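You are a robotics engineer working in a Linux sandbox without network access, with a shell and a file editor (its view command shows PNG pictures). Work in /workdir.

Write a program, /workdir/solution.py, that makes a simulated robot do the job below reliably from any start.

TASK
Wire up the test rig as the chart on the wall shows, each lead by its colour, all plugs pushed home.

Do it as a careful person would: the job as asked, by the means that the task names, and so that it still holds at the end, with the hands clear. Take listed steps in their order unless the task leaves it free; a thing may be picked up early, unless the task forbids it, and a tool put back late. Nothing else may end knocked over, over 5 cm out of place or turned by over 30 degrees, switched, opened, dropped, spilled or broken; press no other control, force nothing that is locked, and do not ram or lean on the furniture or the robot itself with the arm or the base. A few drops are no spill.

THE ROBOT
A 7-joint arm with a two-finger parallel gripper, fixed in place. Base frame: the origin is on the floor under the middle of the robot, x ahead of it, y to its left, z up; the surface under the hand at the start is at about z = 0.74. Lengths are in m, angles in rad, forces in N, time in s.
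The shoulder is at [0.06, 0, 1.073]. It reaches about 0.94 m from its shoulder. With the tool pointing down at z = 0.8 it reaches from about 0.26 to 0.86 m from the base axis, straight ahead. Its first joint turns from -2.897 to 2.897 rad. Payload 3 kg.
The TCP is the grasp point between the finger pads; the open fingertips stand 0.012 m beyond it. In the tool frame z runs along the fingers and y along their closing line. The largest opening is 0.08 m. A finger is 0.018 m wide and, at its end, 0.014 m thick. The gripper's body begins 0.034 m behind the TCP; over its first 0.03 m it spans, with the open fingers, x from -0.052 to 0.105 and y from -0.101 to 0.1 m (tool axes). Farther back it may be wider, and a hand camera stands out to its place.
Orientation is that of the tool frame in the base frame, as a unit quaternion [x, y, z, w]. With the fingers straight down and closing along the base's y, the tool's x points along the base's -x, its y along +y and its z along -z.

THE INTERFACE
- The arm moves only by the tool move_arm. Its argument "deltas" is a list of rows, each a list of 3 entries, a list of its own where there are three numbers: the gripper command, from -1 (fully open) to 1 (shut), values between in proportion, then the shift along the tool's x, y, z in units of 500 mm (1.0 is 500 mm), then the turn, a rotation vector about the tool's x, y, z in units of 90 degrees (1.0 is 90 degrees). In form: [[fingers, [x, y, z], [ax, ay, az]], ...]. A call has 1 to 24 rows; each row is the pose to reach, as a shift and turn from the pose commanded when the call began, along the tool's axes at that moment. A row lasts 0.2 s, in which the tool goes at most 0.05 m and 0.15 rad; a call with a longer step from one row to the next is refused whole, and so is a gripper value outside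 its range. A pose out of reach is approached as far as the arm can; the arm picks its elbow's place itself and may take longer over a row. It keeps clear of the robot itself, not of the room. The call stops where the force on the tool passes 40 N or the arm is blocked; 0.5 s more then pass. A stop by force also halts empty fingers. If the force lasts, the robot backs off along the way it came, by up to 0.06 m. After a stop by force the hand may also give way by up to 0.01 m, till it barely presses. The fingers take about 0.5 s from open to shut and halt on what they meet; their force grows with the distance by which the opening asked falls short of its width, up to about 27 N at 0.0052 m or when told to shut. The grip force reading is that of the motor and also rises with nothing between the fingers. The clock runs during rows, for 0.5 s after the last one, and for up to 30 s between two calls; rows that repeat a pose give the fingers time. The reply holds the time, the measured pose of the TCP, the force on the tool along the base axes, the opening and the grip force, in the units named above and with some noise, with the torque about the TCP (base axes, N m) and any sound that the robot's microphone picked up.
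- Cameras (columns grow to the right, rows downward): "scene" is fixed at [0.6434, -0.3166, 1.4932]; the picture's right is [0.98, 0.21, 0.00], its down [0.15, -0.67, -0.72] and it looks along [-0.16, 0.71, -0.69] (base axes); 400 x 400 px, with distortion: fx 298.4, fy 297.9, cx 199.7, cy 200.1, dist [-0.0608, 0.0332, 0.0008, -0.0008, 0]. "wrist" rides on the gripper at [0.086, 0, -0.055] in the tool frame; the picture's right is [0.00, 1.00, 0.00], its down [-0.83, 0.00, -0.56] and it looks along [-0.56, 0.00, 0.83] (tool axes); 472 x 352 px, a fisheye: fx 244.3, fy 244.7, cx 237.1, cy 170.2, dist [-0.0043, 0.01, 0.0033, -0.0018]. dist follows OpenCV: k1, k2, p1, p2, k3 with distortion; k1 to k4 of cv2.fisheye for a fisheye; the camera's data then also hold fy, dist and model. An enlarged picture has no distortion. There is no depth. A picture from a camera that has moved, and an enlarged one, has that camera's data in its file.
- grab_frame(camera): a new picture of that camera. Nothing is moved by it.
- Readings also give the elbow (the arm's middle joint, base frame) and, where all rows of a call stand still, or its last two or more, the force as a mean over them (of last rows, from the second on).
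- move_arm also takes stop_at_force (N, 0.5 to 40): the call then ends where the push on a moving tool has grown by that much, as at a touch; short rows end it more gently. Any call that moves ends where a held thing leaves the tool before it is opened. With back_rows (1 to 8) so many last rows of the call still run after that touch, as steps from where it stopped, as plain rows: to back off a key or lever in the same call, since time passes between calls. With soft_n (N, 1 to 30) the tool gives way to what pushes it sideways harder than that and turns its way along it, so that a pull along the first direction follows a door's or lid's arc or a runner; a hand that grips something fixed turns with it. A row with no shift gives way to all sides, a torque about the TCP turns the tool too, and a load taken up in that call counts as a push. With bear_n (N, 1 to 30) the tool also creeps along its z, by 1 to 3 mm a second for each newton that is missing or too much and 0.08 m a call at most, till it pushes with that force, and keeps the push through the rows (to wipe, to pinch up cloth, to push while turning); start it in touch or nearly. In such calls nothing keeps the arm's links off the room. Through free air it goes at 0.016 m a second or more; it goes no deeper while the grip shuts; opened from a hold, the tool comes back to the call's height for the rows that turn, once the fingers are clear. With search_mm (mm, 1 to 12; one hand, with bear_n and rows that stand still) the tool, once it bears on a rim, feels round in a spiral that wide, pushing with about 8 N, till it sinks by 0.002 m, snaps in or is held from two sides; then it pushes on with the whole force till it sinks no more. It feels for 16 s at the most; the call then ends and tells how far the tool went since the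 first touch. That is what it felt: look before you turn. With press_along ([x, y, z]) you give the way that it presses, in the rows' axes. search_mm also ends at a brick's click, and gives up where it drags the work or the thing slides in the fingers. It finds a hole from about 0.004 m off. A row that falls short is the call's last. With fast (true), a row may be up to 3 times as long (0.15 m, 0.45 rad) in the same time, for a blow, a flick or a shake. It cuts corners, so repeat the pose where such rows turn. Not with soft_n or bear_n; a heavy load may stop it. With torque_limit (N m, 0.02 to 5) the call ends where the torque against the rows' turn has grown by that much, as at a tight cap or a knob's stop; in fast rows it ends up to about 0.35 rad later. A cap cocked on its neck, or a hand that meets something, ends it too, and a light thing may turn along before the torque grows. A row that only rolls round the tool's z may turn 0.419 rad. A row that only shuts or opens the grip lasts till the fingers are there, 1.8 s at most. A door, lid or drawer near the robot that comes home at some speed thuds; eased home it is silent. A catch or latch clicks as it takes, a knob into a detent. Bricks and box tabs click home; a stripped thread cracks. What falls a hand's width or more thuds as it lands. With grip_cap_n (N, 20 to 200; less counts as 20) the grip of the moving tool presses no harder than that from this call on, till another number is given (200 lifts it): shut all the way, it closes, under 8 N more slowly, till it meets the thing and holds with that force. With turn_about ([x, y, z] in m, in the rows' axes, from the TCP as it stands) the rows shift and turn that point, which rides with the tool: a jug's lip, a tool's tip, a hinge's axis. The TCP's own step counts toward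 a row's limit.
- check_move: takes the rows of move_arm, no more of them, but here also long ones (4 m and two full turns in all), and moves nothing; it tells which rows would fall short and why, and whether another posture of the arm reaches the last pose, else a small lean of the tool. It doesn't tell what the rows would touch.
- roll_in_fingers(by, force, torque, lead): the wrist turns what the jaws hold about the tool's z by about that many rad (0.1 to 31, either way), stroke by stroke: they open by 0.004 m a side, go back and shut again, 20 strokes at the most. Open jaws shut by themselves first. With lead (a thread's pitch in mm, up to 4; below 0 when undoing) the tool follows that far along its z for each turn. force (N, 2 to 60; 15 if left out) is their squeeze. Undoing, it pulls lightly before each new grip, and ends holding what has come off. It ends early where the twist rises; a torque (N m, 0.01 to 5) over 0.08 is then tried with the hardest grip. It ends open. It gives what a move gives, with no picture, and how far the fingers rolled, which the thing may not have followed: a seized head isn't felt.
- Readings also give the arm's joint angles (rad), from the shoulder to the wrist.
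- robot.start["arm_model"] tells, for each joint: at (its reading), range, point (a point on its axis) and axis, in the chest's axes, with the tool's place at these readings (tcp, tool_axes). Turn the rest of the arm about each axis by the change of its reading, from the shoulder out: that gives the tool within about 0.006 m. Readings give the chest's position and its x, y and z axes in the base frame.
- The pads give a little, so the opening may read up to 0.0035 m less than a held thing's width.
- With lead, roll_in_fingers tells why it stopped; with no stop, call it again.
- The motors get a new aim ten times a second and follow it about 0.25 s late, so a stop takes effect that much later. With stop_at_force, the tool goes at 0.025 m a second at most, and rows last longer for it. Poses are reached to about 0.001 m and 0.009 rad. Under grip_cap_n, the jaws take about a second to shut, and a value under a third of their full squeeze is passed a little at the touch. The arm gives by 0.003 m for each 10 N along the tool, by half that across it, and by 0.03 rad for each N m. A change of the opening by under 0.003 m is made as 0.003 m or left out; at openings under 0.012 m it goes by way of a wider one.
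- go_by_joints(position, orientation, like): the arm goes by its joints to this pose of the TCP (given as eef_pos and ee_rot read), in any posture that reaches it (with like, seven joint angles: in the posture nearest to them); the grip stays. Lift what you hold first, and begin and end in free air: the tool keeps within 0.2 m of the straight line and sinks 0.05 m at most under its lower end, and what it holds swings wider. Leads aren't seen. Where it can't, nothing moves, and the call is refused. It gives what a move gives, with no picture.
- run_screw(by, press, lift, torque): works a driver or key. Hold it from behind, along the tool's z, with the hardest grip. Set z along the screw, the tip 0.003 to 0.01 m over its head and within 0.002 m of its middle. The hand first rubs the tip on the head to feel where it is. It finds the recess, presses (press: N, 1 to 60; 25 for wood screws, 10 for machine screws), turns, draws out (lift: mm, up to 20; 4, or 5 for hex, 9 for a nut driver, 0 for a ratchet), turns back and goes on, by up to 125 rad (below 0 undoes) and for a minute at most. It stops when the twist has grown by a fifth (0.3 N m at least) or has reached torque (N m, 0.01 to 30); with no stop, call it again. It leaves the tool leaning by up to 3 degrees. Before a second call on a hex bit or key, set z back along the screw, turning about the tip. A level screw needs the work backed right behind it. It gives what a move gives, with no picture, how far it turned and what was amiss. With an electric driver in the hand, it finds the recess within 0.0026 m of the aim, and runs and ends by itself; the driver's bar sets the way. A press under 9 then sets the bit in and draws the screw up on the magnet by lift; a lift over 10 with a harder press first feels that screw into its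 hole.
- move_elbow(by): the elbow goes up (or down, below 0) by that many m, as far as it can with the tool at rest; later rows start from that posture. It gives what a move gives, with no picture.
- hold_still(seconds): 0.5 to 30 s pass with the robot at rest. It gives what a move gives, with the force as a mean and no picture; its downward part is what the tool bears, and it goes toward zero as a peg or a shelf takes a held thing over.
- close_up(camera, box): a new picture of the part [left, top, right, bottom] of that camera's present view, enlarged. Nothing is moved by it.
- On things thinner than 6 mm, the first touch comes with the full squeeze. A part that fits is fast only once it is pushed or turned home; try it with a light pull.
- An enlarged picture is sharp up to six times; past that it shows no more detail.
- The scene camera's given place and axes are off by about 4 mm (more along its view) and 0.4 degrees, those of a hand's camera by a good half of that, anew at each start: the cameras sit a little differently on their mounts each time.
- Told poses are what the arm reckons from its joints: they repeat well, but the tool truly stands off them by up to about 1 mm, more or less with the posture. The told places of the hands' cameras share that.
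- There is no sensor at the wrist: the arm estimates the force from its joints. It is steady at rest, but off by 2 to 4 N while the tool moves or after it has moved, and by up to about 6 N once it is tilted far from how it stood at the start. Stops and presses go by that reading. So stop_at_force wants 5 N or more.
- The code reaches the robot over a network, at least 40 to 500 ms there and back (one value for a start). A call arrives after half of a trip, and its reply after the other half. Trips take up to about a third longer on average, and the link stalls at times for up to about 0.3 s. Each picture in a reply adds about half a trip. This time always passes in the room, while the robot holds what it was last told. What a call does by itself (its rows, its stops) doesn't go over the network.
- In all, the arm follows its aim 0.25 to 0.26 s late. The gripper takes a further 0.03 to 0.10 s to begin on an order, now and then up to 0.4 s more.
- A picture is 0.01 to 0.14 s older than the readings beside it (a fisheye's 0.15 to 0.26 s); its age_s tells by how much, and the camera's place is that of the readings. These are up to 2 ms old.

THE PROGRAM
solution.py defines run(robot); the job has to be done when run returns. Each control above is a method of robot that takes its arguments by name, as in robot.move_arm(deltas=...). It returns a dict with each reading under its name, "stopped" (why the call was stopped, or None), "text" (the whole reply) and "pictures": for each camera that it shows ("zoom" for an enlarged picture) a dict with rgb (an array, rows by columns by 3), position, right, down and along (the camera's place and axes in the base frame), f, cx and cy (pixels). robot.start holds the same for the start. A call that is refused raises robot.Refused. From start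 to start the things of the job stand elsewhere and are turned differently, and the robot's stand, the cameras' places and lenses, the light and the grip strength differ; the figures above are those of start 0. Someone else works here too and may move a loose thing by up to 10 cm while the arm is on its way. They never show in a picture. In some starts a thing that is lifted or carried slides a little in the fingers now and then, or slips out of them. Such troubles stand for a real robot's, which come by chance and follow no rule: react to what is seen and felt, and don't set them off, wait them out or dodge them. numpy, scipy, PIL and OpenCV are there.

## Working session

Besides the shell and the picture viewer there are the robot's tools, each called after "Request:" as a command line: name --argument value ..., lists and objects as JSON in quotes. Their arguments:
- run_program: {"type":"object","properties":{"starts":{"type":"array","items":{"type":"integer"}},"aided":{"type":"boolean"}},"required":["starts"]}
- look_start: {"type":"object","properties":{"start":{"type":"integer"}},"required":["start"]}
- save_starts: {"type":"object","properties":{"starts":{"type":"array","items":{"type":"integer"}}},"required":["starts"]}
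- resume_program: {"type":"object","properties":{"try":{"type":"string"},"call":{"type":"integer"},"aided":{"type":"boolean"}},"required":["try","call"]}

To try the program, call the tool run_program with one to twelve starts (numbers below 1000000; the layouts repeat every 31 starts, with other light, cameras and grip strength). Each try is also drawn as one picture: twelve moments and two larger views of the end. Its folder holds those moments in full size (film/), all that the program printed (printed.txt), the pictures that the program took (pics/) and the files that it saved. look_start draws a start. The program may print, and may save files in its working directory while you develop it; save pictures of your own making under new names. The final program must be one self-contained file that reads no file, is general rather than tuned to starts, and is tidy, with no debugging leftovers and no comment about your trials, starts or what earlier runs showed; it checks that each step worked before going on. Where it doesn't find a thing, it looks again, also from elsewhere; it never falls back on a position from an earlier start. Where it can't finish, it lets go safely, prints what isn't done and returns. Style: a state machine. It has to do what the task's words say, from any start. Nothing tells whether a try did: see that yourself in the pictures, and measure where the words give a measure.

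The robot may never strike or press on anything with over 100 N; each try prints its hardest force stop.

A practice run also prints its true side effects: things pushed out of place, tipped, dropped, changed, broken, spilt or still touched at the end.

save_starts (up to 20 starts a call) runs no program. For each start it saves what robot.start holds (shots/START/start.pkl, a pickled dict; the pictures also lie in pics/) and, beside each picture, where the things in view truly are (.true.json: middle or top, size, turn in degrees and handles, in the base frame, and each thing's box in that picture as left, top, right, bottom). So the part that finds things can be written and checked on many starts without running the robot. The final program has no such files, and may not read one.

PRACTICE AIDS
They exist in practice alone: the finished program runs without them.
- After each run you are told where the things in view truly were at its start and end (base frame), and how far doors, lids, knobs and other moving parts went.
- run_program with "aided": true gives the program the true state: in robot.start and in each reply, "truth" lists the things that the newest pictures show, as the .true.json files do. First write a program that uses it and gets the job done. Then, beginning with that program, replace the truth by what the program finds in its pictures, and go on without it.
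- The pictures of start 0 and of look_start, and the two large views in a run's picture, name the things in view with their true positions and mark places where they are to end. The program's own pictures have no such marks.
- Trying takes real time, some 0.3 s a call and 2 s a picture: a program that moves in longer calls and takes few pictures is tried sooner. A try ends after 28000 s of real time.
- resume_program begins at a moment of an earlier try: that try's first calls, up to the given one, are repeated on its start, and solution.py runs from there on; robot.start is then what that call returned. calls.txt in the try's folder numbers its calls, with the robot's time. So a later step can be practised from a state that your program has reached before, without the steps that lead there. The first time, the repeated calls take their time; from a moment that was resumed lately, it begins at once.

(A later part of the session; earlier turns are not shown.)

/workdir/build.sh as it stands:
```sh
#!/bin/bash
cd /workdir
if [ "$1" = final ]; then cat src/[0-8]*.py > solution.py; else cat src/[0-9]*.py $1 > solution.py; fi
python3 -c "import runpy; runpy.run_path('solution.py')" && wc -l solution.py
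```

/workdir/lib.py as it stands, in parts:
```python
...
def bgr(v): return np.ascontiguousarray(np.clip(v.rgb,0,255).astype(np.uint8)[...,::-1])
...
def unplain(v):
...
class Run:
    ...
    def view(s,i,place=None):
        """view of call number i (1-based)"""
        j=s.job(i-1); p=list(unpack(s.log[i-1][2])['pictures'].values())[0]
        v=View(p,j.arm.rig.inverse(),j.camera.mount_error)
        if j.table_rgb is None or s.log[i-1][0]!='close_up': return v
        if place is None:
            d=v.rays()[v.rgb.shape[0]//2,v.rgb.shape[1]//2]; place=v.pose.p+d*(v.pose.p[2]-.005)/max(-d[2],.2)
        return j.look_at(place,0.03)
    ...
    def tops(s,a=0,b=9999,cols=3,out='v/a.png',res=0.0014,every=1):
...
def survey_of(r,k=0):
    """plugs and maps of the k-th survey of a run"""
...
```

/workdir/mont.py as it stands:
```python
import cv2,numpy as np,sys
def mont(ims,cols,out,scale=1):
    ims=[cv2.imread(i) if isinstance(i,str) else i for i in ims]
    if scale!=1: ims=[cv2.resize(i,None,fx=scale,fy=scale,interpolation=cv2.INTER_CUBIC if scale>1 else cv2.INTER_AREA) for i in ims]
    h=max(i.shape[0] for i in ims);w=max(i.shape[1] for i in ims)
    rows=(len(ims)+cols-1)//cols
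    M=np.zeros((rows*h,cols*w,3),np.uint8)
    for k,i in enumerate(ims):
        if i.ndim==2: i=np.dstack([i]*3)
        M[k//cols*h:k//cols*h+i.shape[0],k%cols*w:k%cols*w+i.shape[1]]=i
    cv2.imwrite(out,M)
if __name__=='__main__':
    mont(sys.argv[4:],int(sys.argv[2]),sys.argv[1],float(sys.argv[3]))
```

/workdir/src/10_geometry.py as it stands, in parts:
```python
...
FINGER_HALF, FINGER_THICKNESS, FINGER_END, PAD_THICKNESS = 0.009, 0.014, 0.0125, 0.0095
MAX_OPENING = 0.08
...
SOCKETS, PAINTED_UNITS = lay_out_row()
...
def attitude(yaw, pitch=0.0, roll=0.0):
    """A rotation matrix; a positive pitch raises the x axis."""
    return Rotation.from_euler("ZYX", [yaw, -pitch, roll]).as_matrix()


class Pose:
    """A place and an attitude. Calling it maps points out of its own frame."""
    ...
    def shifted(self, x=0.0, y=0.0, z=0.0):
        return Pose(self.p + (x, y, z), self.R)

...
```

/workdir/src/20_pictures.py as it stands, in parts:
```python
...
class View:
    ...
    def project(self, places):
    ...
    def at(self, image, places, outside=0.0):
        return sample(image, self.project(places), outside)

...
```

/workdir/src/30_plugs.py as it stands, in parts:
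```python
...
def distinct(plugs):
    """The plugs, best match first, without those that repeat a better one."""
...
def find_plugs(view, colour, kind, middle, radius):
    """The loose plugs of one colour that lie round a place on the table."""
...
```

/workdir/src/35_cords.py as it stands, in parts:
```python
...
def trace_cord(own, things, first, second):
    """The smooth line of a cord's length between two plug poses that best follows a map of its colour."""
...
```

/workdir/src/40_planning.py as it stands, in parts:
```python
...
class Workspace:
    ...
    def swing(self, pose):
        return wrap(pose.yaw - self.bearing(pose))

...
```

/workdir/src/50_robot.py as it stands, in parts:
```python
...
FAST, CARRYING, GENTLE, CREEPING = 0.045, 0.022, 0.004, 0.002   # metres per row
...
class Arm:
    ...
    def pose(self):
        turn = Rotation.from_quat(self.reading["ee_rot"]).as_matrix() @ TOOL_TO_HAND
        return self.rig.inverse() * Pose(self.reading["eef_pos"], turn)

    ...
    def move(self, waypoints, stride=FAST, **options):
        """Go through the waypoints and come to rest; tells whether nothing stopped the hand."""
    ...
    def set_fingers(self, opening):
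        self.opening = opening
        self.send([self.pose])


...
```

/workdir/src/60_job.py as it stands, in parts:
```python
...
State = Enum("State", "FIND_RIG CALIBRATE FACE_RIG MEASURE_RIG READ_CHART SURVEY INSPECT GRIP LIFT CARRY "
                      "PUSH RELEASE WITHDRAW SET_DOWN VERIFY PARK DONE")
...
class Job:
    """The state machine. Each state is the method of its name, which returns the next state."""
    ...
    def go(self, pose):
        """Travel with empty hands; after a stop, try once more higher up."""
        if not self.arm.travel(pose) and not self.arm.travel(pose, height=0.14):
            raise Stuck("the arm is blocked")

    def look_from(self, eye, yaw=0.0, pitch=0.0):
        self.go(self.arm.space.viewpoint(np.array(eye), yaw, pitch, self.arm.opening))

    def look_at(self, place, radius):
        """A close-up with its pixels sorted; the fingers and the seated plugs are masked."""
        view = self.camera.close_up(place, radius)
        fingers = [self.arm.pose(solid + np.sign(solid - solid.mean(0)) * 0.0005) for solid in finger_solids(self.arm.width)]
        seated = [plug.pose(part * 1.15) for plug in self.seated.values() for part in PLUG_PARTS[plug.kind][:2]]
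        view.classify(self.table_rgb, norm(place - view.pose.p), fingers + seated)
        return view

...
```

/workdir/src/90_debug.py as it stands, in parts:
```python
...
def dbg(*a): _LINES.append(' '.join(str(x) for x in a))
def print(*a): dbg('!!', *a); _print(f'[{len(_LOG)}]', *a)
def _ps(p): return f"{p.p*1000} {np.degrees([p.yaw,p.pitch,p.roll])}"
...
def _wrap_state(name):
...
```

View /workdir/v/a.png

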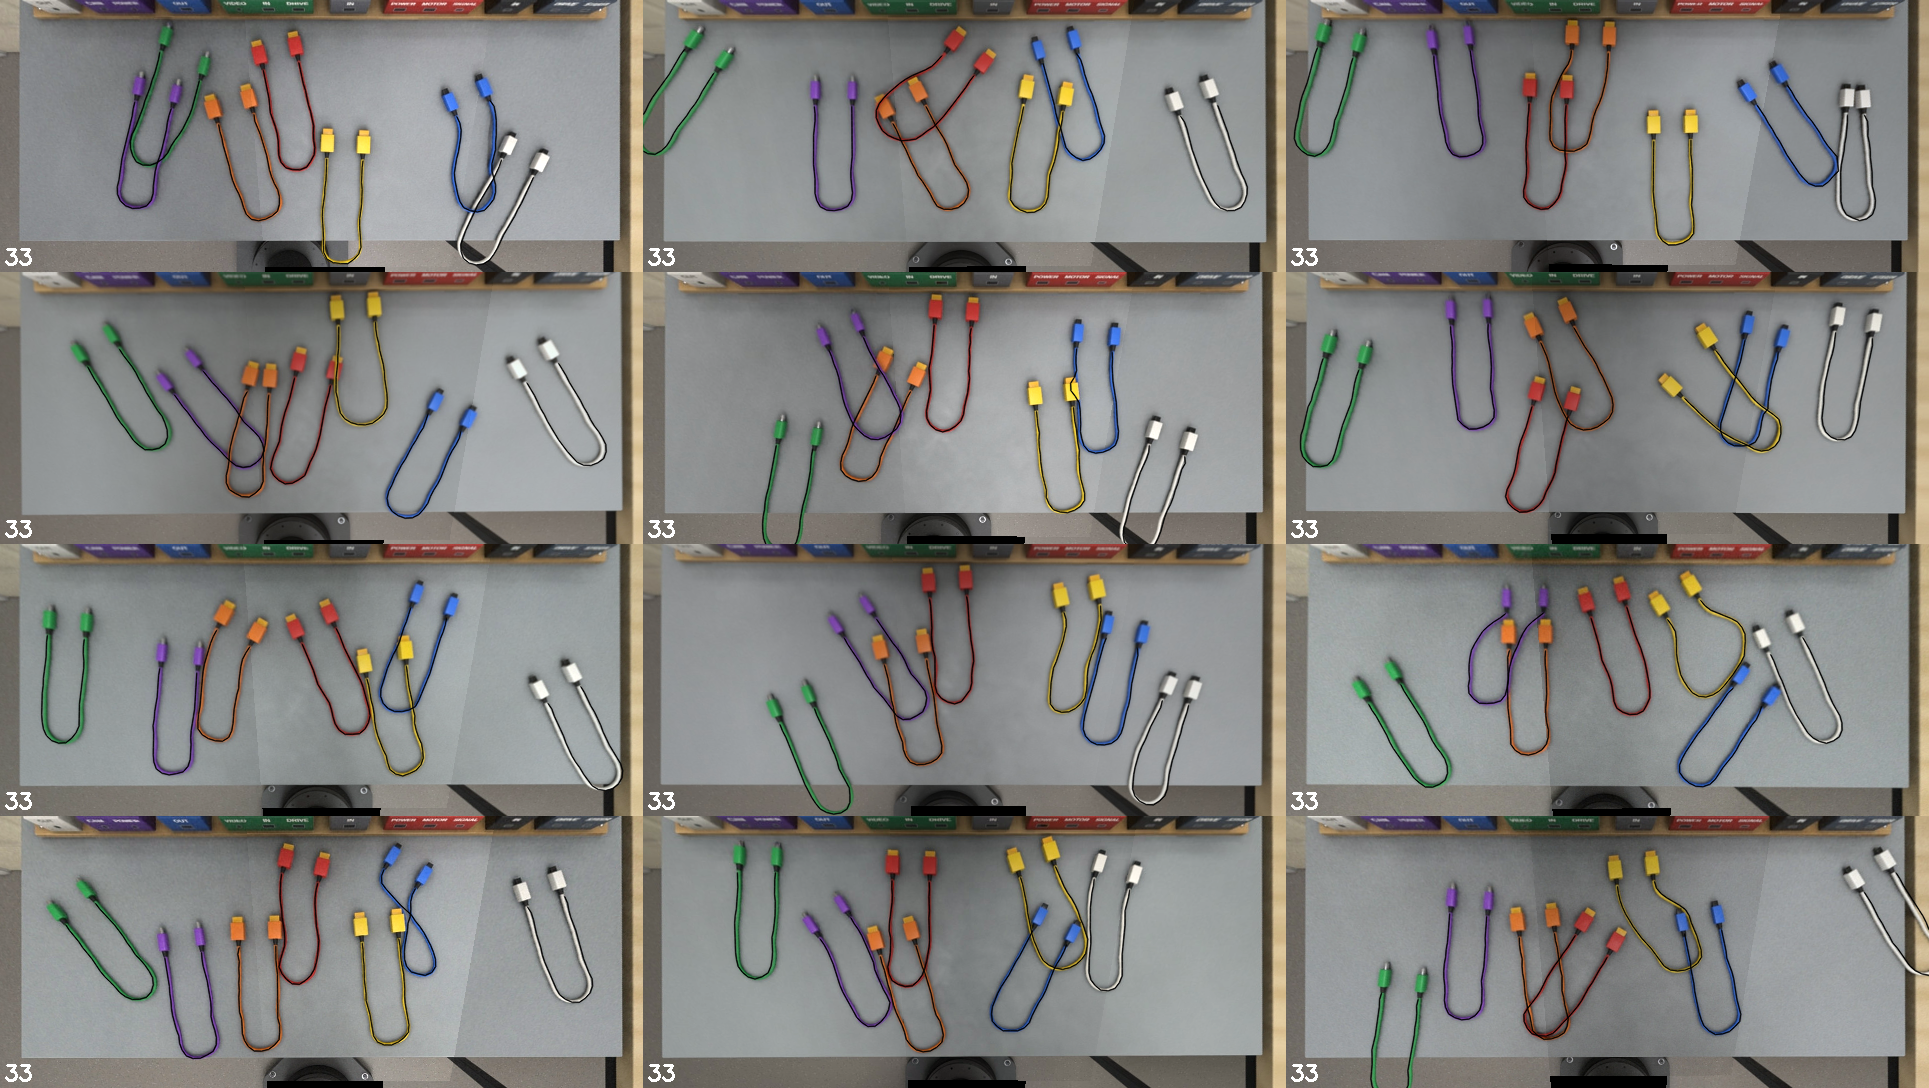

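```bash
cd /workdir && cat > exp/drag.py <<'EOF'
def prepare(job):
    ops=[('green',16,0.005,0.33),('white',16,0.22,-0.33),('red',16,0.11,None),('purple',16,0.05,None),('yellow',10,0.005,None),('blue',16,0.22,-0.22),None]
    def survey(s):
        s.arm.opening=MAX_OPENING; s.look_from((-0.17,0,0.38),pitch=-0.3)
        op=ops.pop(0); found=[]; own=0; things=0; c=op[0] if op else 'red'
        kind=[k.kind for k in s.wiring if s.wiring[k]==c][0]
        for y in (0.3,0,-0.3):
            m=np.array([-0.15,y,0]); v=s.look_at(m,0.17)
            things=np.maximum(things,v.at(v.things,MAP)); own=np.maximum(own,v.at(v.paint[c]*v.before_rig,MAP)); found+=find_plugs(v,c,kind,m,0.19)
        if not op: return State.PARK
        p=distinct(found)[:2]
        if len(p)<2: return State.SURVEY
        s.course=trace_cord(own,things,p[0].pose,p[1].pose); s.op=op; s.plug=p[0]; s.socket=SOCKETS[0]
        return State.SET_DOWN
    def drag(s):
        c,k,h,y=s.op; co=s.course; a=s.arm
        while co[k,0]<-0.3 or abs(co[k,1])>0.42: k-=1
        d=co[k+1]-co[k-1]; yaw=np.arctan2(d[1],d[0])
        P=min((Pose((*co[k],FINGER_END),attitude(yaw+f)) for f in (0,np.pi)),key=lambda P:abs(a.space.swing(P)-0.25))
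        a.opening=0.018; s.go(P.shifted(z=0.02)); s.look_at(P.p*[1,1,0],0.04)
        a.move([P.shifted(z=-0.002)],GENTLE,stop_at_force=6); dbg('touch',_ps(a.pose),a.force)
        a.move([P.shifted(z=0.0006)],GENTLE); dbg('up',_ps(a.pose),a.force); a.set_fingers(0); print(c,'width',a.width,a.force); s.look_at(P.p*[1,1,0],0.04)
        dx=-0.38-co[16,0]; dy=0 if y is None else y-co[16,1]
        G=P.shifted(dx,dy,0.002)
        if h>0.2:
            a.move([P.shifted(0.17*(1-np.cos(t)),0,0.17*np.sin(t)) for t in (.4,.8,1.2)]+[P.shifted(0.11,0,h)],CARRYING); s.robot.grab_frame(camera='scene')
            a.move([G.shifted(0.17,0,h)],CARRYING); s.robot.grab_frame(camera='scene')
            a.move([G.shifted(0.18*(1-np.cos(t))-0.01,0,0.19*np.sin(t)) for t in (1.5,1.3,1.1,.8,.4)]+[G],CARRYING)
        else:
            a.move([P.shifted(z=h),G.shifted(z=h),G],0.015)
        print('  end width',a.width); s.robot.grab_frame(camera='scene')
        a.set_fingers(0.016); a.move([a.pose.shifted(z=0.05)],CARRYING)
        return State.SURVEY
    Job.survey=survey; Job.set_down=drag; _wrap_state('survey'); _wrap_state('set_down'); Job.report=lambda s:None
EOF
./build.sh exp/drag.py; cat > t12.py <<'EOF'
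from lib import *
j,found,paint,things=survey_of(Run('012_start7'))
for p in found:
    if p.colour=='yellow': print(p.pose.p,np.degrees([p.pose.yaw,p.pose.pitch,p.pose.roll]),p.match)
EOF
python3 t12.py
```

```text
1437 solution.py
[-0.1466 -0.1495  0.0055] [5.9792 0.0316 0.0014] 0.7753147683262404
[-0.1525 -0.0983  0.0055] [5.2429 0.1238 0.0419] 0.7633675467577719
[-0.181  -0.1558  0.0079] [-175.5687   22.7201   99.9246] 0.46147163120567375
```

Request:
run_program --starts '[4,5,8,10]'

```text
start 4: the program ran to its end; ended at 158 s after 131 calls; force stops 0; side effects: none; picture: runs/013_start4/film.png
truly, at the start (base frame, m): green lead middle [0.17, 0.736, 0.742]; green plug middle [0.267, 0.782, 0.745], turned -79.0 degrees; green plug middle [0.277, 0.731, 0.745], turned -79.0 degrees; purple lead middle [0.281, 0.52, 0.742]; purple plug middle [0.337, 0.611, 0.745], turned -46.0 degrees; purple plug middle [0.373, 0.574, 0.745], turned -46.0 degrees; orange lead middle [0.379, 0.417, 0.742]; orange plug middle [0.386, 0.523, 0.745], turned -18.0 degrees; orange plug middle [0.436, 0.507, 0.745], turned -18.0 degrees; red lead middle [0.426, 0.491, 0.747]; red plug middle [0.524, 0.52, 0.745], turned -82.0 degrees; red plug middle [0.531, 0.468, 0.745], turned -82.0 degrees; yellow lead middle [0.477, 0.32, 0.743]; yellow plug middle [0.546, 0.402, 0.745], turned -55.0 degrees; yellow plug middle [0.578, 0.356, 0.746], turned -55.0 degrees; blue lead middle [0.57, 0.327, 0.742]
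truly, at the end (base frame, m): green lead middle [0.103, 0.532, 0.741]; green plug middle [0.15, 0.645, 0.745], turned -32.0 degrees; green plug middle [0.197, 0.567, 0.745], turned -42.0 degrees; purple lead middle [0.2, 0.441, 0.741]; purple plug middle [0.246, 0.54, 0.745], turned -46.0 degrees; purple plug middle [0.299, 0.489, 0.745], turned -45.0 degrees; orange lead middle [0.385, 0.415, 0.742]; orange plug middle [0.374, 0.525, 0.745], turned -5.0 degrees; orange plug middle [0.435, 0.507, 0.745], turned -17.0 degrees; red lead middle [0.256, 0.357, 0.736]; red plug middle [0.346, 0.439, 0.746], turned -51.0 degrees; red plug middle [0.352, 0.343, 0.747], turned -62.0 degrees; yellow lead middle [0.417, 0.252, 0.742]; yellow plug middle [0.469, 0.337, 0.745], turned -54.0 degrees; yellow plug middle [0.528, 0.289, 0.745], turned -64.0 degrees; blue lead middle [0.558, 0.327, 0.742]
[42] green width 0.0027 [2.1 2.3 3.7]
[44]   end width 0.0027
[56] white width 0.0027 [1.  0.1 0.7]
[62]   end width 0.0027
[74] red width 0.0027 [ 2.5  0.6 10.7]
[77]   end width 0.0027
[89] purple width 0.0027 [0.6 1.3 1.6]
[91]   end width 0.0027
[103] yellow width 0.0027 [0.7 1.4 1.4]
[105]   end width 0.0027
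[117] blue width 0.0 [ 1.4  4.8 22. ]
[123]   end width 0.0
t=158 real=173 cpu=9 calls=131

start 5: the program ran to its end; ended at 176 s after 131 calls; force stops 0; side effects: none; picture: runs/013_start5/film.png
truly, at the start (base frame, m): green lead middle [0.25, 0.588, 0.742]; green plug middle [0.329, 0.661, 0.745], turned -62.0 degrees; green plug middle [0.354, 0.615, 0.745], turned -62.0 degrees; purple lead middle [0.385, 0.447, 0.742]; purple plug middle [0.429, 0.546, 0.745], turned -38.0 degrees; purple plug middle [0.47, 0.513, 0.745], turned -38.0 degrees; orange lead middle [0.507, 0.335, 0.743]; orange plug middle [0.574, 0.41, 0.745], turned -47.0 degrees; orange plug middle [0.609, 0.372, 0.745], turned -47.0 degrees; red lead middle [0.42, 0.311, 0.742]; red plug middle [0.479, 0.4, 0.745], turned -48.0 degrees; red plug middle [0.514, 0.361, 0.745], turned -48.0 degrees; yellow lead middle [0.512, 0.148, 0.742]; yellow plug middle [0.565, 0.241, 0.745], turned -44.0 degrees; yellow plug middle [0.603, 0.204, 0.745], turned -44.0 degrees; blue lead middle [0.693, 0.073, 0.742]
truly, at the end (base frame, m): green lead middle [0.167, 0.406, 0.741]; green plug middle [0.208, 0.519, 0.745], turned -32.0 degrees; green plug middle [0.253, 0.455, 0.745], turned -33.0 degrees; purple lead middle [0.257, 0.315, 0.741]; purple plug middle [0.295, 0.419, 0.745], turned -40.0 degrees; purple plug middle [0.356, 0.366, 0.745], turned -43.0 degrees; orange lead middle [0.452, 0.282, 0.742]; orange plug middle [0.516, 0.362, 0.745], turned -42.0 degrees; orange plug middle [0.549, 0.325, 0.745], turned -44.0 degrees; red lead middle [0.34, 0.229, 0.741]; red plug middle [0.389, 0.333, 0.745], turned -44.0 degrees; red plug middle [0.439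, 0.265, 0.746], turned -43.0 degrees; yellow lead middle [0.476, 0.108, 0.742]; yellow plug middle [0.536, 0.2, 0.745], turned -44.0 degrees; yellow plug middle [0.563, 0.161, 0.745], turned -45.0 degrees; blue lead middle [0.556, 0.005, 0.742]
[42] green width 0.0027 [-2.3 -0.3 -0.1]
[44]   end width 0.0027
[56] white width 0.0023 [-1.6  0.4  1.3]
[62]   end width 0.0023
[74] red width 0.0027 [-1.  -1.   1.3]
[77]   end width 0.0027
[89] purple width 0.0027 [-0.7 -0.6  0.5]
[91]   end width 0.0027
[103] yellow width 0.0027 [-1.1 -0.2  0.7]
[105]   end width 0.0027
[117] blue width 0.003 [-2.3 -0.4  1.3]
[123]   end width 0.003
t=176 real=196 cpu=9 calls=131

start 8: the program ran to its end; ended at 163 s after 130 calls; force stops 1, the hardest at 40 N; side effects: none; picture: runs/013_start8/film.png
truly, at the start (base frame, m): green lead middle [0.111, 0.646, 0.742]; green plug middle [0.19, 0.719, 0.745], turned -62.0 degrees; green plug middle [0.215, 0.673, 0.745], turned -62.0 degrees; purple lead middle [0.293, 0.538, 0.742]; purple plug middle [0.344, 0.633, 0.745], turned -42.0 degrees; purple plug middle [0.382, 0.598, 0.745], turned -42.0 degrees; orange lead middle [0.395, 0.429, 0.744]; orange plug middle [0.408, 0.534, 0.745], turned -21.0 degrees; orange plug middle [0.456, 0.516, 0.745], turned -21.0 degrees; red lead middle [0.272, 0.393, 0.742]; red plug middle [0.35, 0.466, 0.745], turned -60.0 degrees; red plug middle [0.375, 0.421, 0.745], turned -60.0 degrees; yellow lead middle [0.527, 0.244, 0.746]; yellow plug middle [0.485, 0.339, 0.746], turned 1.0 degrees; yellow plug middle [0.57, 0.353, 0.746], turned -12.0 degrees; blue lead middle [0.549, 0.247, 0.742]
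truly, at the end (base frame, m): green lead middle [0.06, 0.513, 0.741]; green plug middle [0.099, 0.626, 0.745], turned -30.0 degrees; green plug middle [0.139, 0.569, 0.745], turned -28.0 degrees; purple lead middle [0.161, 0.41, 0.741]; purple plug middle [0.205, 0.51, 0.745], turned -43.0 degrees; purple plug middle [0.254, 0.466, 0.745], turned -41.0 degrees; orange lead middle [0.336, 0.421, 0.744]; orange plug middle [0.373, 0.511, 0.745], turned -45.0 degrees; orange plug middle [0.426, 0.49, 0.745], turned -41.0 degrees; red lead middle [0.2, 0.341, 0.739]; red plug middle [0.243, 0.435, 0.746], turned -45.0 degrees; red plug middle [0.303, 0.39, 0.745], turned -58.0 degrees; yellow lead middle [0.413, 0.141, 0.745]; yellow plug middle [0.45, 0.241, 0.745], turned -34.0 degrees; yellow plug middle [0.465, 0.226, 0.746], turned -14.0 degrees; blue lead middle [0.473, 0.182, 0.742]
[42] green width 0.0029 [ 1.5 -0.5 -0.3]
[44]   end width 0.0029
[56] white width 0.0031 [ 1.1 -0.6  0. ]
[62]   end width 0.0031
[74] red width 0.0029 [ 0.4 -0.9  1.2]
[76]   end width 0.0029
[88] purple width 0.0031 [ 1.1 -0.6  1.1]
[90]   end width 0.0031
[102] yellow width 0.0031 [-0.  -0.1  7.5]
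[104]   end width 0.0029
[116] blue width 0.0 [2.8 3.3 9.8]
[122]   end width 0.0
t=162 real=184 cpu=9 calls=130

start 10: the program ran to its end; ended at 151 s after 131 calls; force stops 0; side effects: none; picture: runs/013_start10/film.png
truly, at the start (base frame, m): green lead middle [0.242, 0.435, 0.742]; green plug middle [0.257, 0.541, 0.745], turned -22.0 degrees; green plug middle [0.305, 0.522, 0.745], turned -22.0 degrees; purple lead middle [0.403, 0.456, 0.743]; purple plug middle [0.4, 0.563, 0.745], turned -12.0 degrees; purple plug middle [0.45, 0.552, 0.745], turned -11.0 degrees; orange lead middle [0.388, 0.389, 0.744]; orange plug middle [0.42, 0.493, 0.746], turned -31.0 degrees; orange plug middle [0.469, 0.457, 0.745], turned -35.0 degrees; red lead middle [0.487, 0.417, 0.742]; red plug middle [0.534, 0.512, 0.745], turned -40.0 degrees; red plug middle [0.574, 0.478, 0.745], turned -40.0 degrees; yellow lead middle [0.598, 0.286, 0.742]; yellow plug middle [0.651, 0.368, 0.745], turned -32.0 degrees; yellow plug middle [0.695, 0.34, 0.745], turned -32.0 degrees; blue lead middle [0.599, 0.216, 0.742]
truly, at the end (base frame, m): green lead middle [0.13, 0.526, 0.742]; green plug middle [0.218, 0.578, 0.745], turned -69.0 degrees; green plug middle [0.226, 0.568, 0.745], turned -59.0 degrees; purple lead middle [0.317, 0.321, 0.745]; purple plug middle [0.324, 0.433, 0.745], turned -8.0 degrees; purple plug middle [0.379, 0.404, 0.746], turned -24.0 degrees; orange lead middle [0.355, 0.385, 0.744]; orange plug middle [0.38, 0.475, 0.746], turned -41.0 degrees; orange plug middle [0.455, 0.455, 0.745], turned -47.0 degrees; red lead middle [0.348, 0.281, 0.741]; red plug middle [0.35, 0.39, 0.746], turned -24.0 degrees; red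 plug middle [0.454, 0.341, 0.745], turned -49.0 degrees; yellow lead middle [0.47, 0.18, 0.742]; yellow plug middle [0.524, 0.257, 0.745], turned -30.0 degrees; yellow plug middle [0.547, 0.257, 0.745], turned -22.0 degrees; blue lead middle [0.52, 0.114, 0.741]
[42] green width 0.0024 [0.3 0.  2.1]
[44]   end width 0.0024
[56] white width 0.0026 [1.8 0.3 0.8]
[62]   end width 0.0026
[74] red width 0.0027 [ 0.7 -0.1  1.1]
[77]   end width 0.0027
[89] purple width 0.0029 [1.3 1.1 1.3]
[91]   end width 0.0029
[103] yellow width 0.0029 [ 0.6 -0.1  1.1]
[105]   end width 0.0029
[117] blue width 0.0027 [-0.5  0.4  1. ]
[123]   end width 0.0027
t=151 real=198 cpu=10 calls=131
```

```bash
cd /workdir && rm -f v/a.png; python3 -c "
from lib import *
ims=[]
for s in [4,5,8,10]:
    Run(f'013_start{s}').tops(0,9999,1,out='v/t.png',res=0.0019); ims.append(cv2.imread('v/t.png'))
mont(ims,4,'v/a.png')
"; grep -h -A1 touch runs/013_start8/debug.txt runs/013_start5/debug.txt| cut -c1-120; grep mv runs/013_start8/debug.txt
```

```text
touch [-253.5  413.3   12.5] [70.3  0.1 -0.1] [ 1.6 -0.6  0.2]
up [-253.5  413.3   12.5] [70.3  0.1 -0.1] [ 1.6 -0.6 -0.3]
--
touch [-214.1 -321.9   12.5] [-101.7   -0.2   -0.1] [ 0.6 -0.5 -0.1]
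up [-213.4 -320.7   12.5] [-101.7   -0.3   -0.2] [ 1.  -0.4  0.1]
--
touch [-293.8  142.7   12.8] [ 7.5  0.1 -0.1] [ 0.1 -1.   1.1]
up [-293.7  142.7   12.6] [ 7.5  0.1 -0.1] [ 0.4 -0.8  1.1]
--
touch [-200.3  183.8   12.6] [96.3  0.3 -0. ] [ 0.3 -0.8  0.9]
up [-200.3  183.8   12.6] [96.5  0.1 -0.1] [ 0.4 -0.8  0.4]
--
touch [-167.2 -215.9   16.3] [54.8 -0.2 -0.1] [-0.5  1.2  1.8]
up [-167.1 -215.9   16. ] [54.8 -0.2 -0.3] [-3.   1.   7.3]
--
touch [-294.  -203.7   16.4] [-36.5   0.1  -0. ] [0.9 0.2 1.9]
up [-294.1 -203.8   16. ] [-36.5   0.2   0.2] [2.3 0.8 9.1]
--
touch [-197.   419.6   12.6] [73.5  0.   0. ] [-2.2 -0.2  0. ]
up [-196.9  419.6   12.8] [73.5  0.   0. ] [-2.2  0.1  0.2]
--
touch [-288.8 -351.1   12.6] [-88.2  -0.2  -0.2] [-1.1 -0.8  0.9]
up [-288.9 -351.    12.6] [-88.2  -0.1   0.3] [-1.3  0.4  1.5]
--
touch [-272.4   93.3   12.8] [83.6  0.2 -0.2] [-1.3 -0.6  1.2]
up [-272.4   93.3   12.8] [83.6  0.2 -0.2] [-1.1 -0.6  0.5]
--
touch [-199.8  198.7   12.5] [100.5   0.    0. ] [-0.8 -0.8  0.7]
up [-199.8  198.7   12.5] [100.5   0.    0. ] [-0.7 -0.6  0.2]
--
touch [-275.6 -118.    12.7] [8.5 0.1 0.1] [-2.1 -1.3  0.2]
up [-275.4 -118.    12.7] [8.5 0.2 0.1] [-2.2 -1.5  0.1]
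--
touch [-229.9 -312.6   12.5] [-55.4   0.2   0. ] [-2.1 -0.   1.1]
up [-229.9 -312.7   12.5] [-55.4   0.3   0.1] [-2.1 -0.3  0.5]
     mv 40 [-253.5  413.3   12.5] [70.3  0.1 -0.1] F [ 1.6 -0.6  0.2] w 0.018 stopped in row 7: the force on the tool changed by as much as was aske []
     mv 54 [-214.1 -321.9   12.5] [-101.7   -0.2   -0.1] F [ 0.6 -0.5 -0.1] w 0.018 stopped in row 7: the force on the tool changed by as much as was aske []
     mv 72 [-293.8  142.7   12.8] [ 7.5  0.1 -0.1] F [ 0.1 -1.   1.1] w 0.018 stopped in row 7: the force on the tool passed its limit at 40 N (the  []
     mv 86 [-200.3  183.8   12.6] [96.3  0.3 -0. ] F [ 0.3 -0.8  0.9] w 0.0178 stopped in row 7: the force on the tool changed by as much as was aske []
     mv 100 [-167.2 -215.9   16.3] [54.8 -0.2 -0.1] F [-0.5  1.2  1.8] w 0.0183 stopped in row 7: the force on the tool changed by as much as was aske []
     mv 114 [-294.  -203.7   16.4] [-36.5   0.1  -0. ] F [0.9 0.2 1.9] w 0.0185 stopped in row 7: the force on the tool changed by as much as was aske []
```

View /workdir/v/a.png

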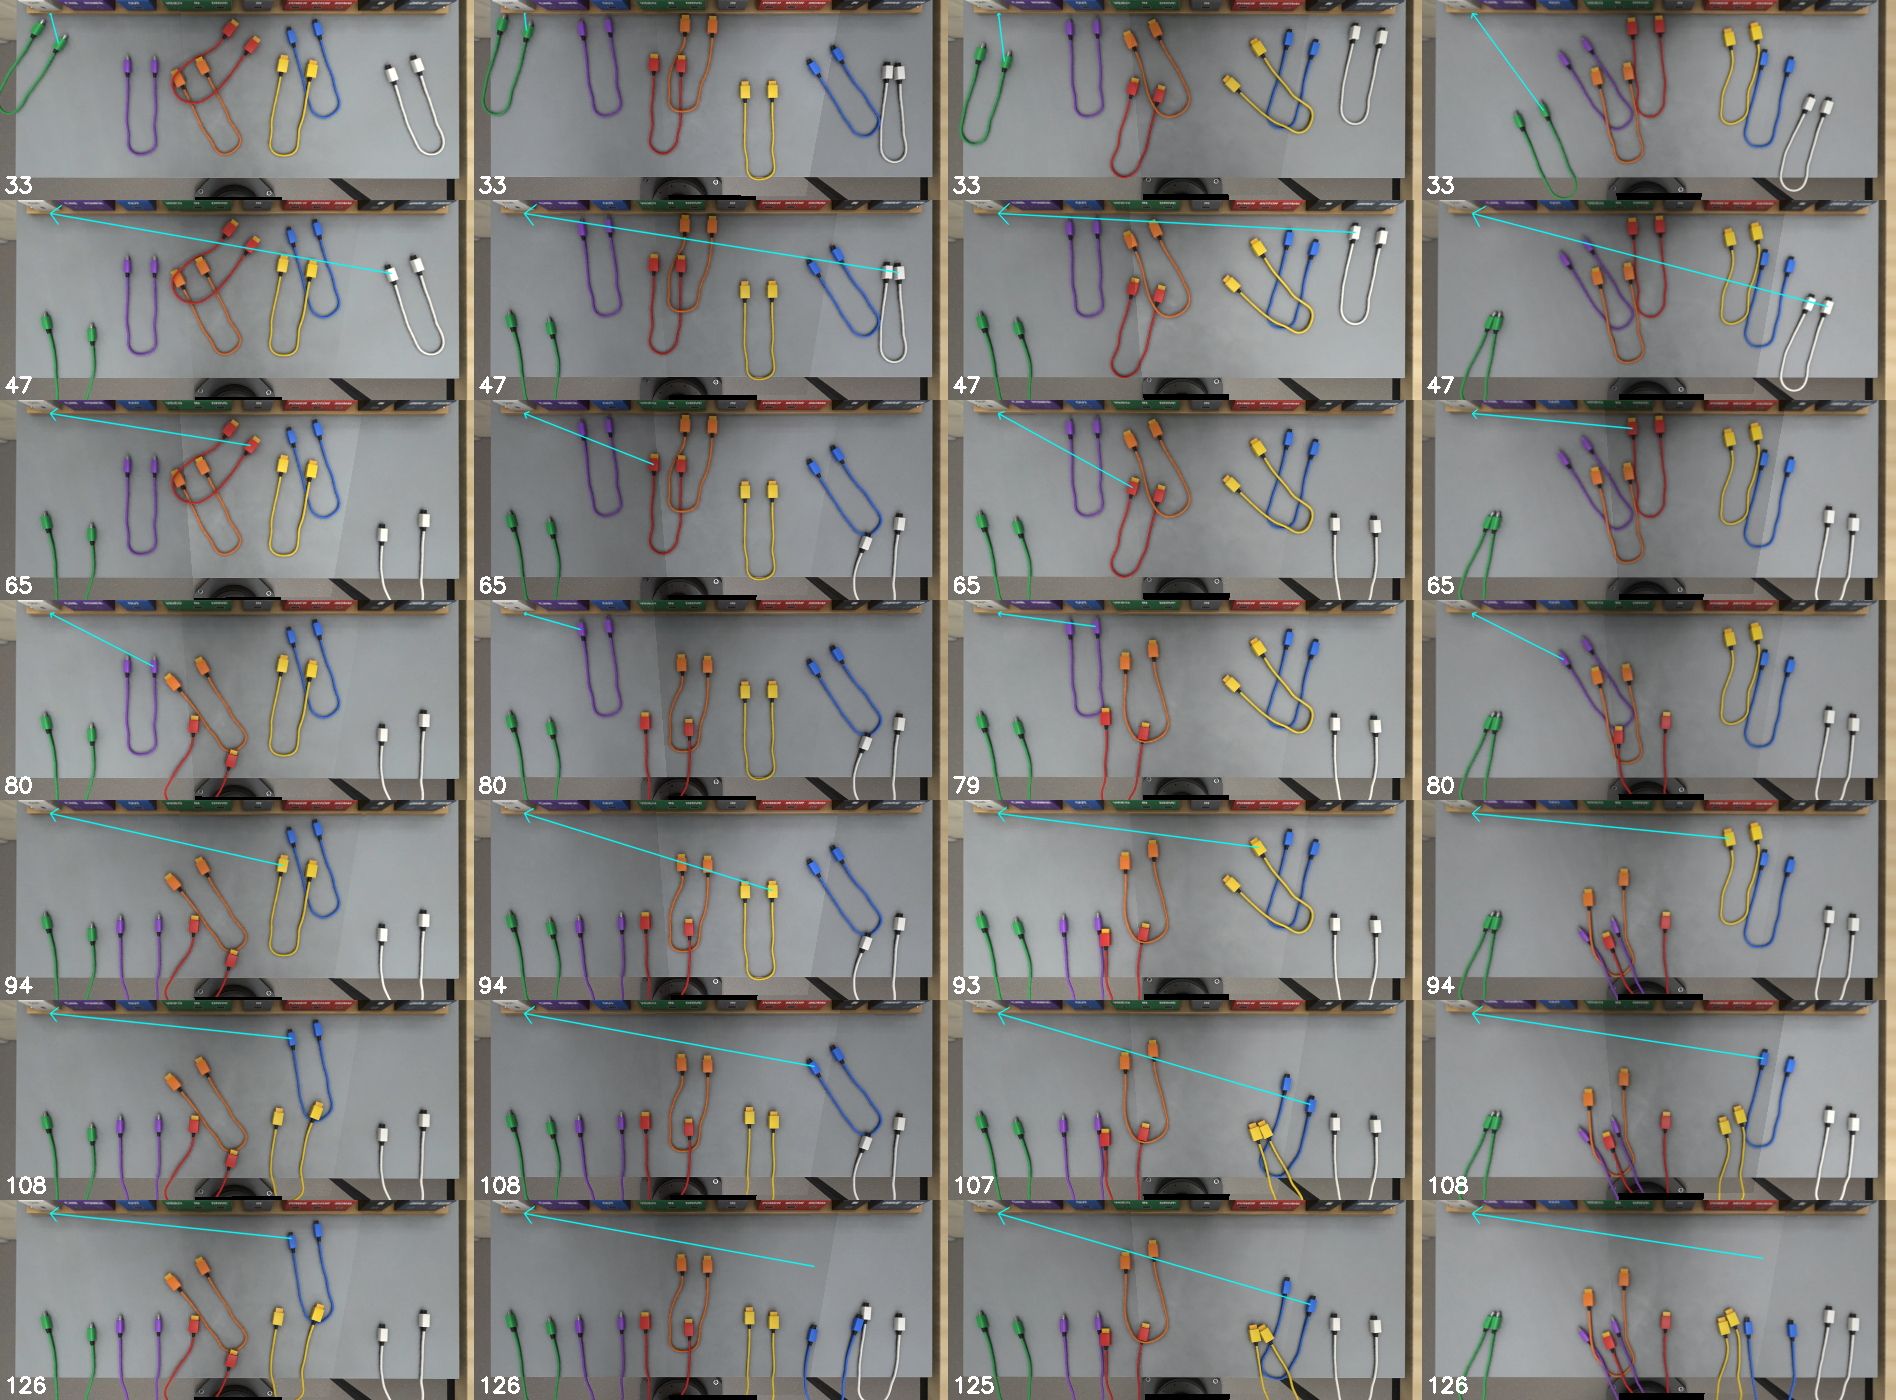

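```bash
cd /workdir && cat > t13.py <<'EOF'
from lib import *
np.set_printoptions(precision=0)
rows=[]
for s in (1,2,14):
    r=Run(f'011_start{s}'); S=[unplain(r.states[k+1][2]) for k,x in enumerate(r.states[:-1]) if x[1]=='survey' and r.states[k+1][1]=='inspect']
    for a,b in zip(S,S[1:]):
        c=a['plug'].colour
        if len(b['seated'])==len(a['seated'])+1 and not any(p.colour==c for p in a['seated'].values()):
            p0=[p for p in a['loose'] if p.colour==c]; p1=[p for p in b['loose']+[b['plug']] if p.colour==c]
            if p0 and p1:
                ys=a['socket'].y; sg=np.sign(p0[0].pose.p[1]-a['plug'].pose.p[1])
                f=lambda p:np.array([p.pose.p[0]*1e3,sg*(p.pose.p[1]-ys)*1e3,sg*np.degrees(p.pose.yaw)])
                rows.append((f(p0[0])[1],s,c,f(a['plug']),f(p0[0]),f(p1[0])))
for x in sorted(rows,key=lambda x:x[0]): print(*x[1:])
EOF
python3 t13.py
```

```text
14 purple [-131. -262.   74.] [-138. -183.   62.] [-148. -300. -157.]
2 blue [ -83. -139.   18.] [-98. -89.  23.] [-81. -84. -68.]
2 green [-102. -119.   16.] [-118.  -70.   16.] [-53. -55. -31.]
2 orange [-48. -95.  28.] [-72. -50.  28.] [-53. -37. -10.]
14 orange [-27. -98.  15.] [-36. -49.  16.] [-29. -48. -11.]
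2 purple [-74. -79.  -7.] [-66. -27.  -6.] [-34. -28. -33.]
1 blue [-101.  -72.  -14.] [-85. -23. -22.] [-83. -22. -30.]
1 green [-196.  -62.    8.] [-204.  -10.    8.] [-142.   98.   66.]
14 green [-59. -55. -22.] [-41.  -7. -22.] [-36.  -5. -38.]
1 yellow [-37. -34.  30.] [-63.  10.  32.] [-67.  20.  -9.]
1 purple [-40. -41.   6.] [-44.  11.   6.] [-41.  14. -16.]
2 yellow [-154. -123.  -15.] [-185.   14.   16.] [-174.   72.   85.]
1 white [-179.    7.   16.] [-194.   56.   21.] [-194.   80.   87.]
14 yellow [-113.   23.  -19.] [-97.  73. -18.] [-75.  84.  29.]
2 white [-99.  58.  -7.] [-93. 108.  -6.] [-87. 108.  36.]
1 red [-121.  132.  -32.] [-94. 176. -33.] [-84. 155.  42.]
2 red [-69. 148.  -5.] [-63. 200.  -6.] [-59. 197.  35.]
1 orange [-67. 180.  14.] [-80. 230.  16.] [-68. 233.  62.]
```

```bash
cd /workdir && rm -f v/a.png; python3 -c "
from lib import *
ims=[]
for s,ids in ((8,(59,61)),(10,(59,61,120,122)),(5,(59,120))):
    r=Run(f'013_start{s}')
    for i in ids:
        v=r.view(i); im=cv2.resize(bgr(v),None,fx=3,fy=3,interpolation=cv2.INTER_CUBIC); p=r.j.arm.pose.p
        for dz in (0,.05,.1,.15,.2):
            for dx in (0,.05): cv2.circle(im,tuple(np.int32(v.project(p+[dx,0,-dz-.0105])*3+1)),2,(255,255,0),-1)
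        c=np.int32(v.project(p-[0,0,.1])*3); c=np.clip(c,220,980); ims.append(im[c[1]-220:c[1]+220,c[0]-220:c[0]+220])
mont(ims,4,'v/a.png')
"
```

```text
(no output)
```

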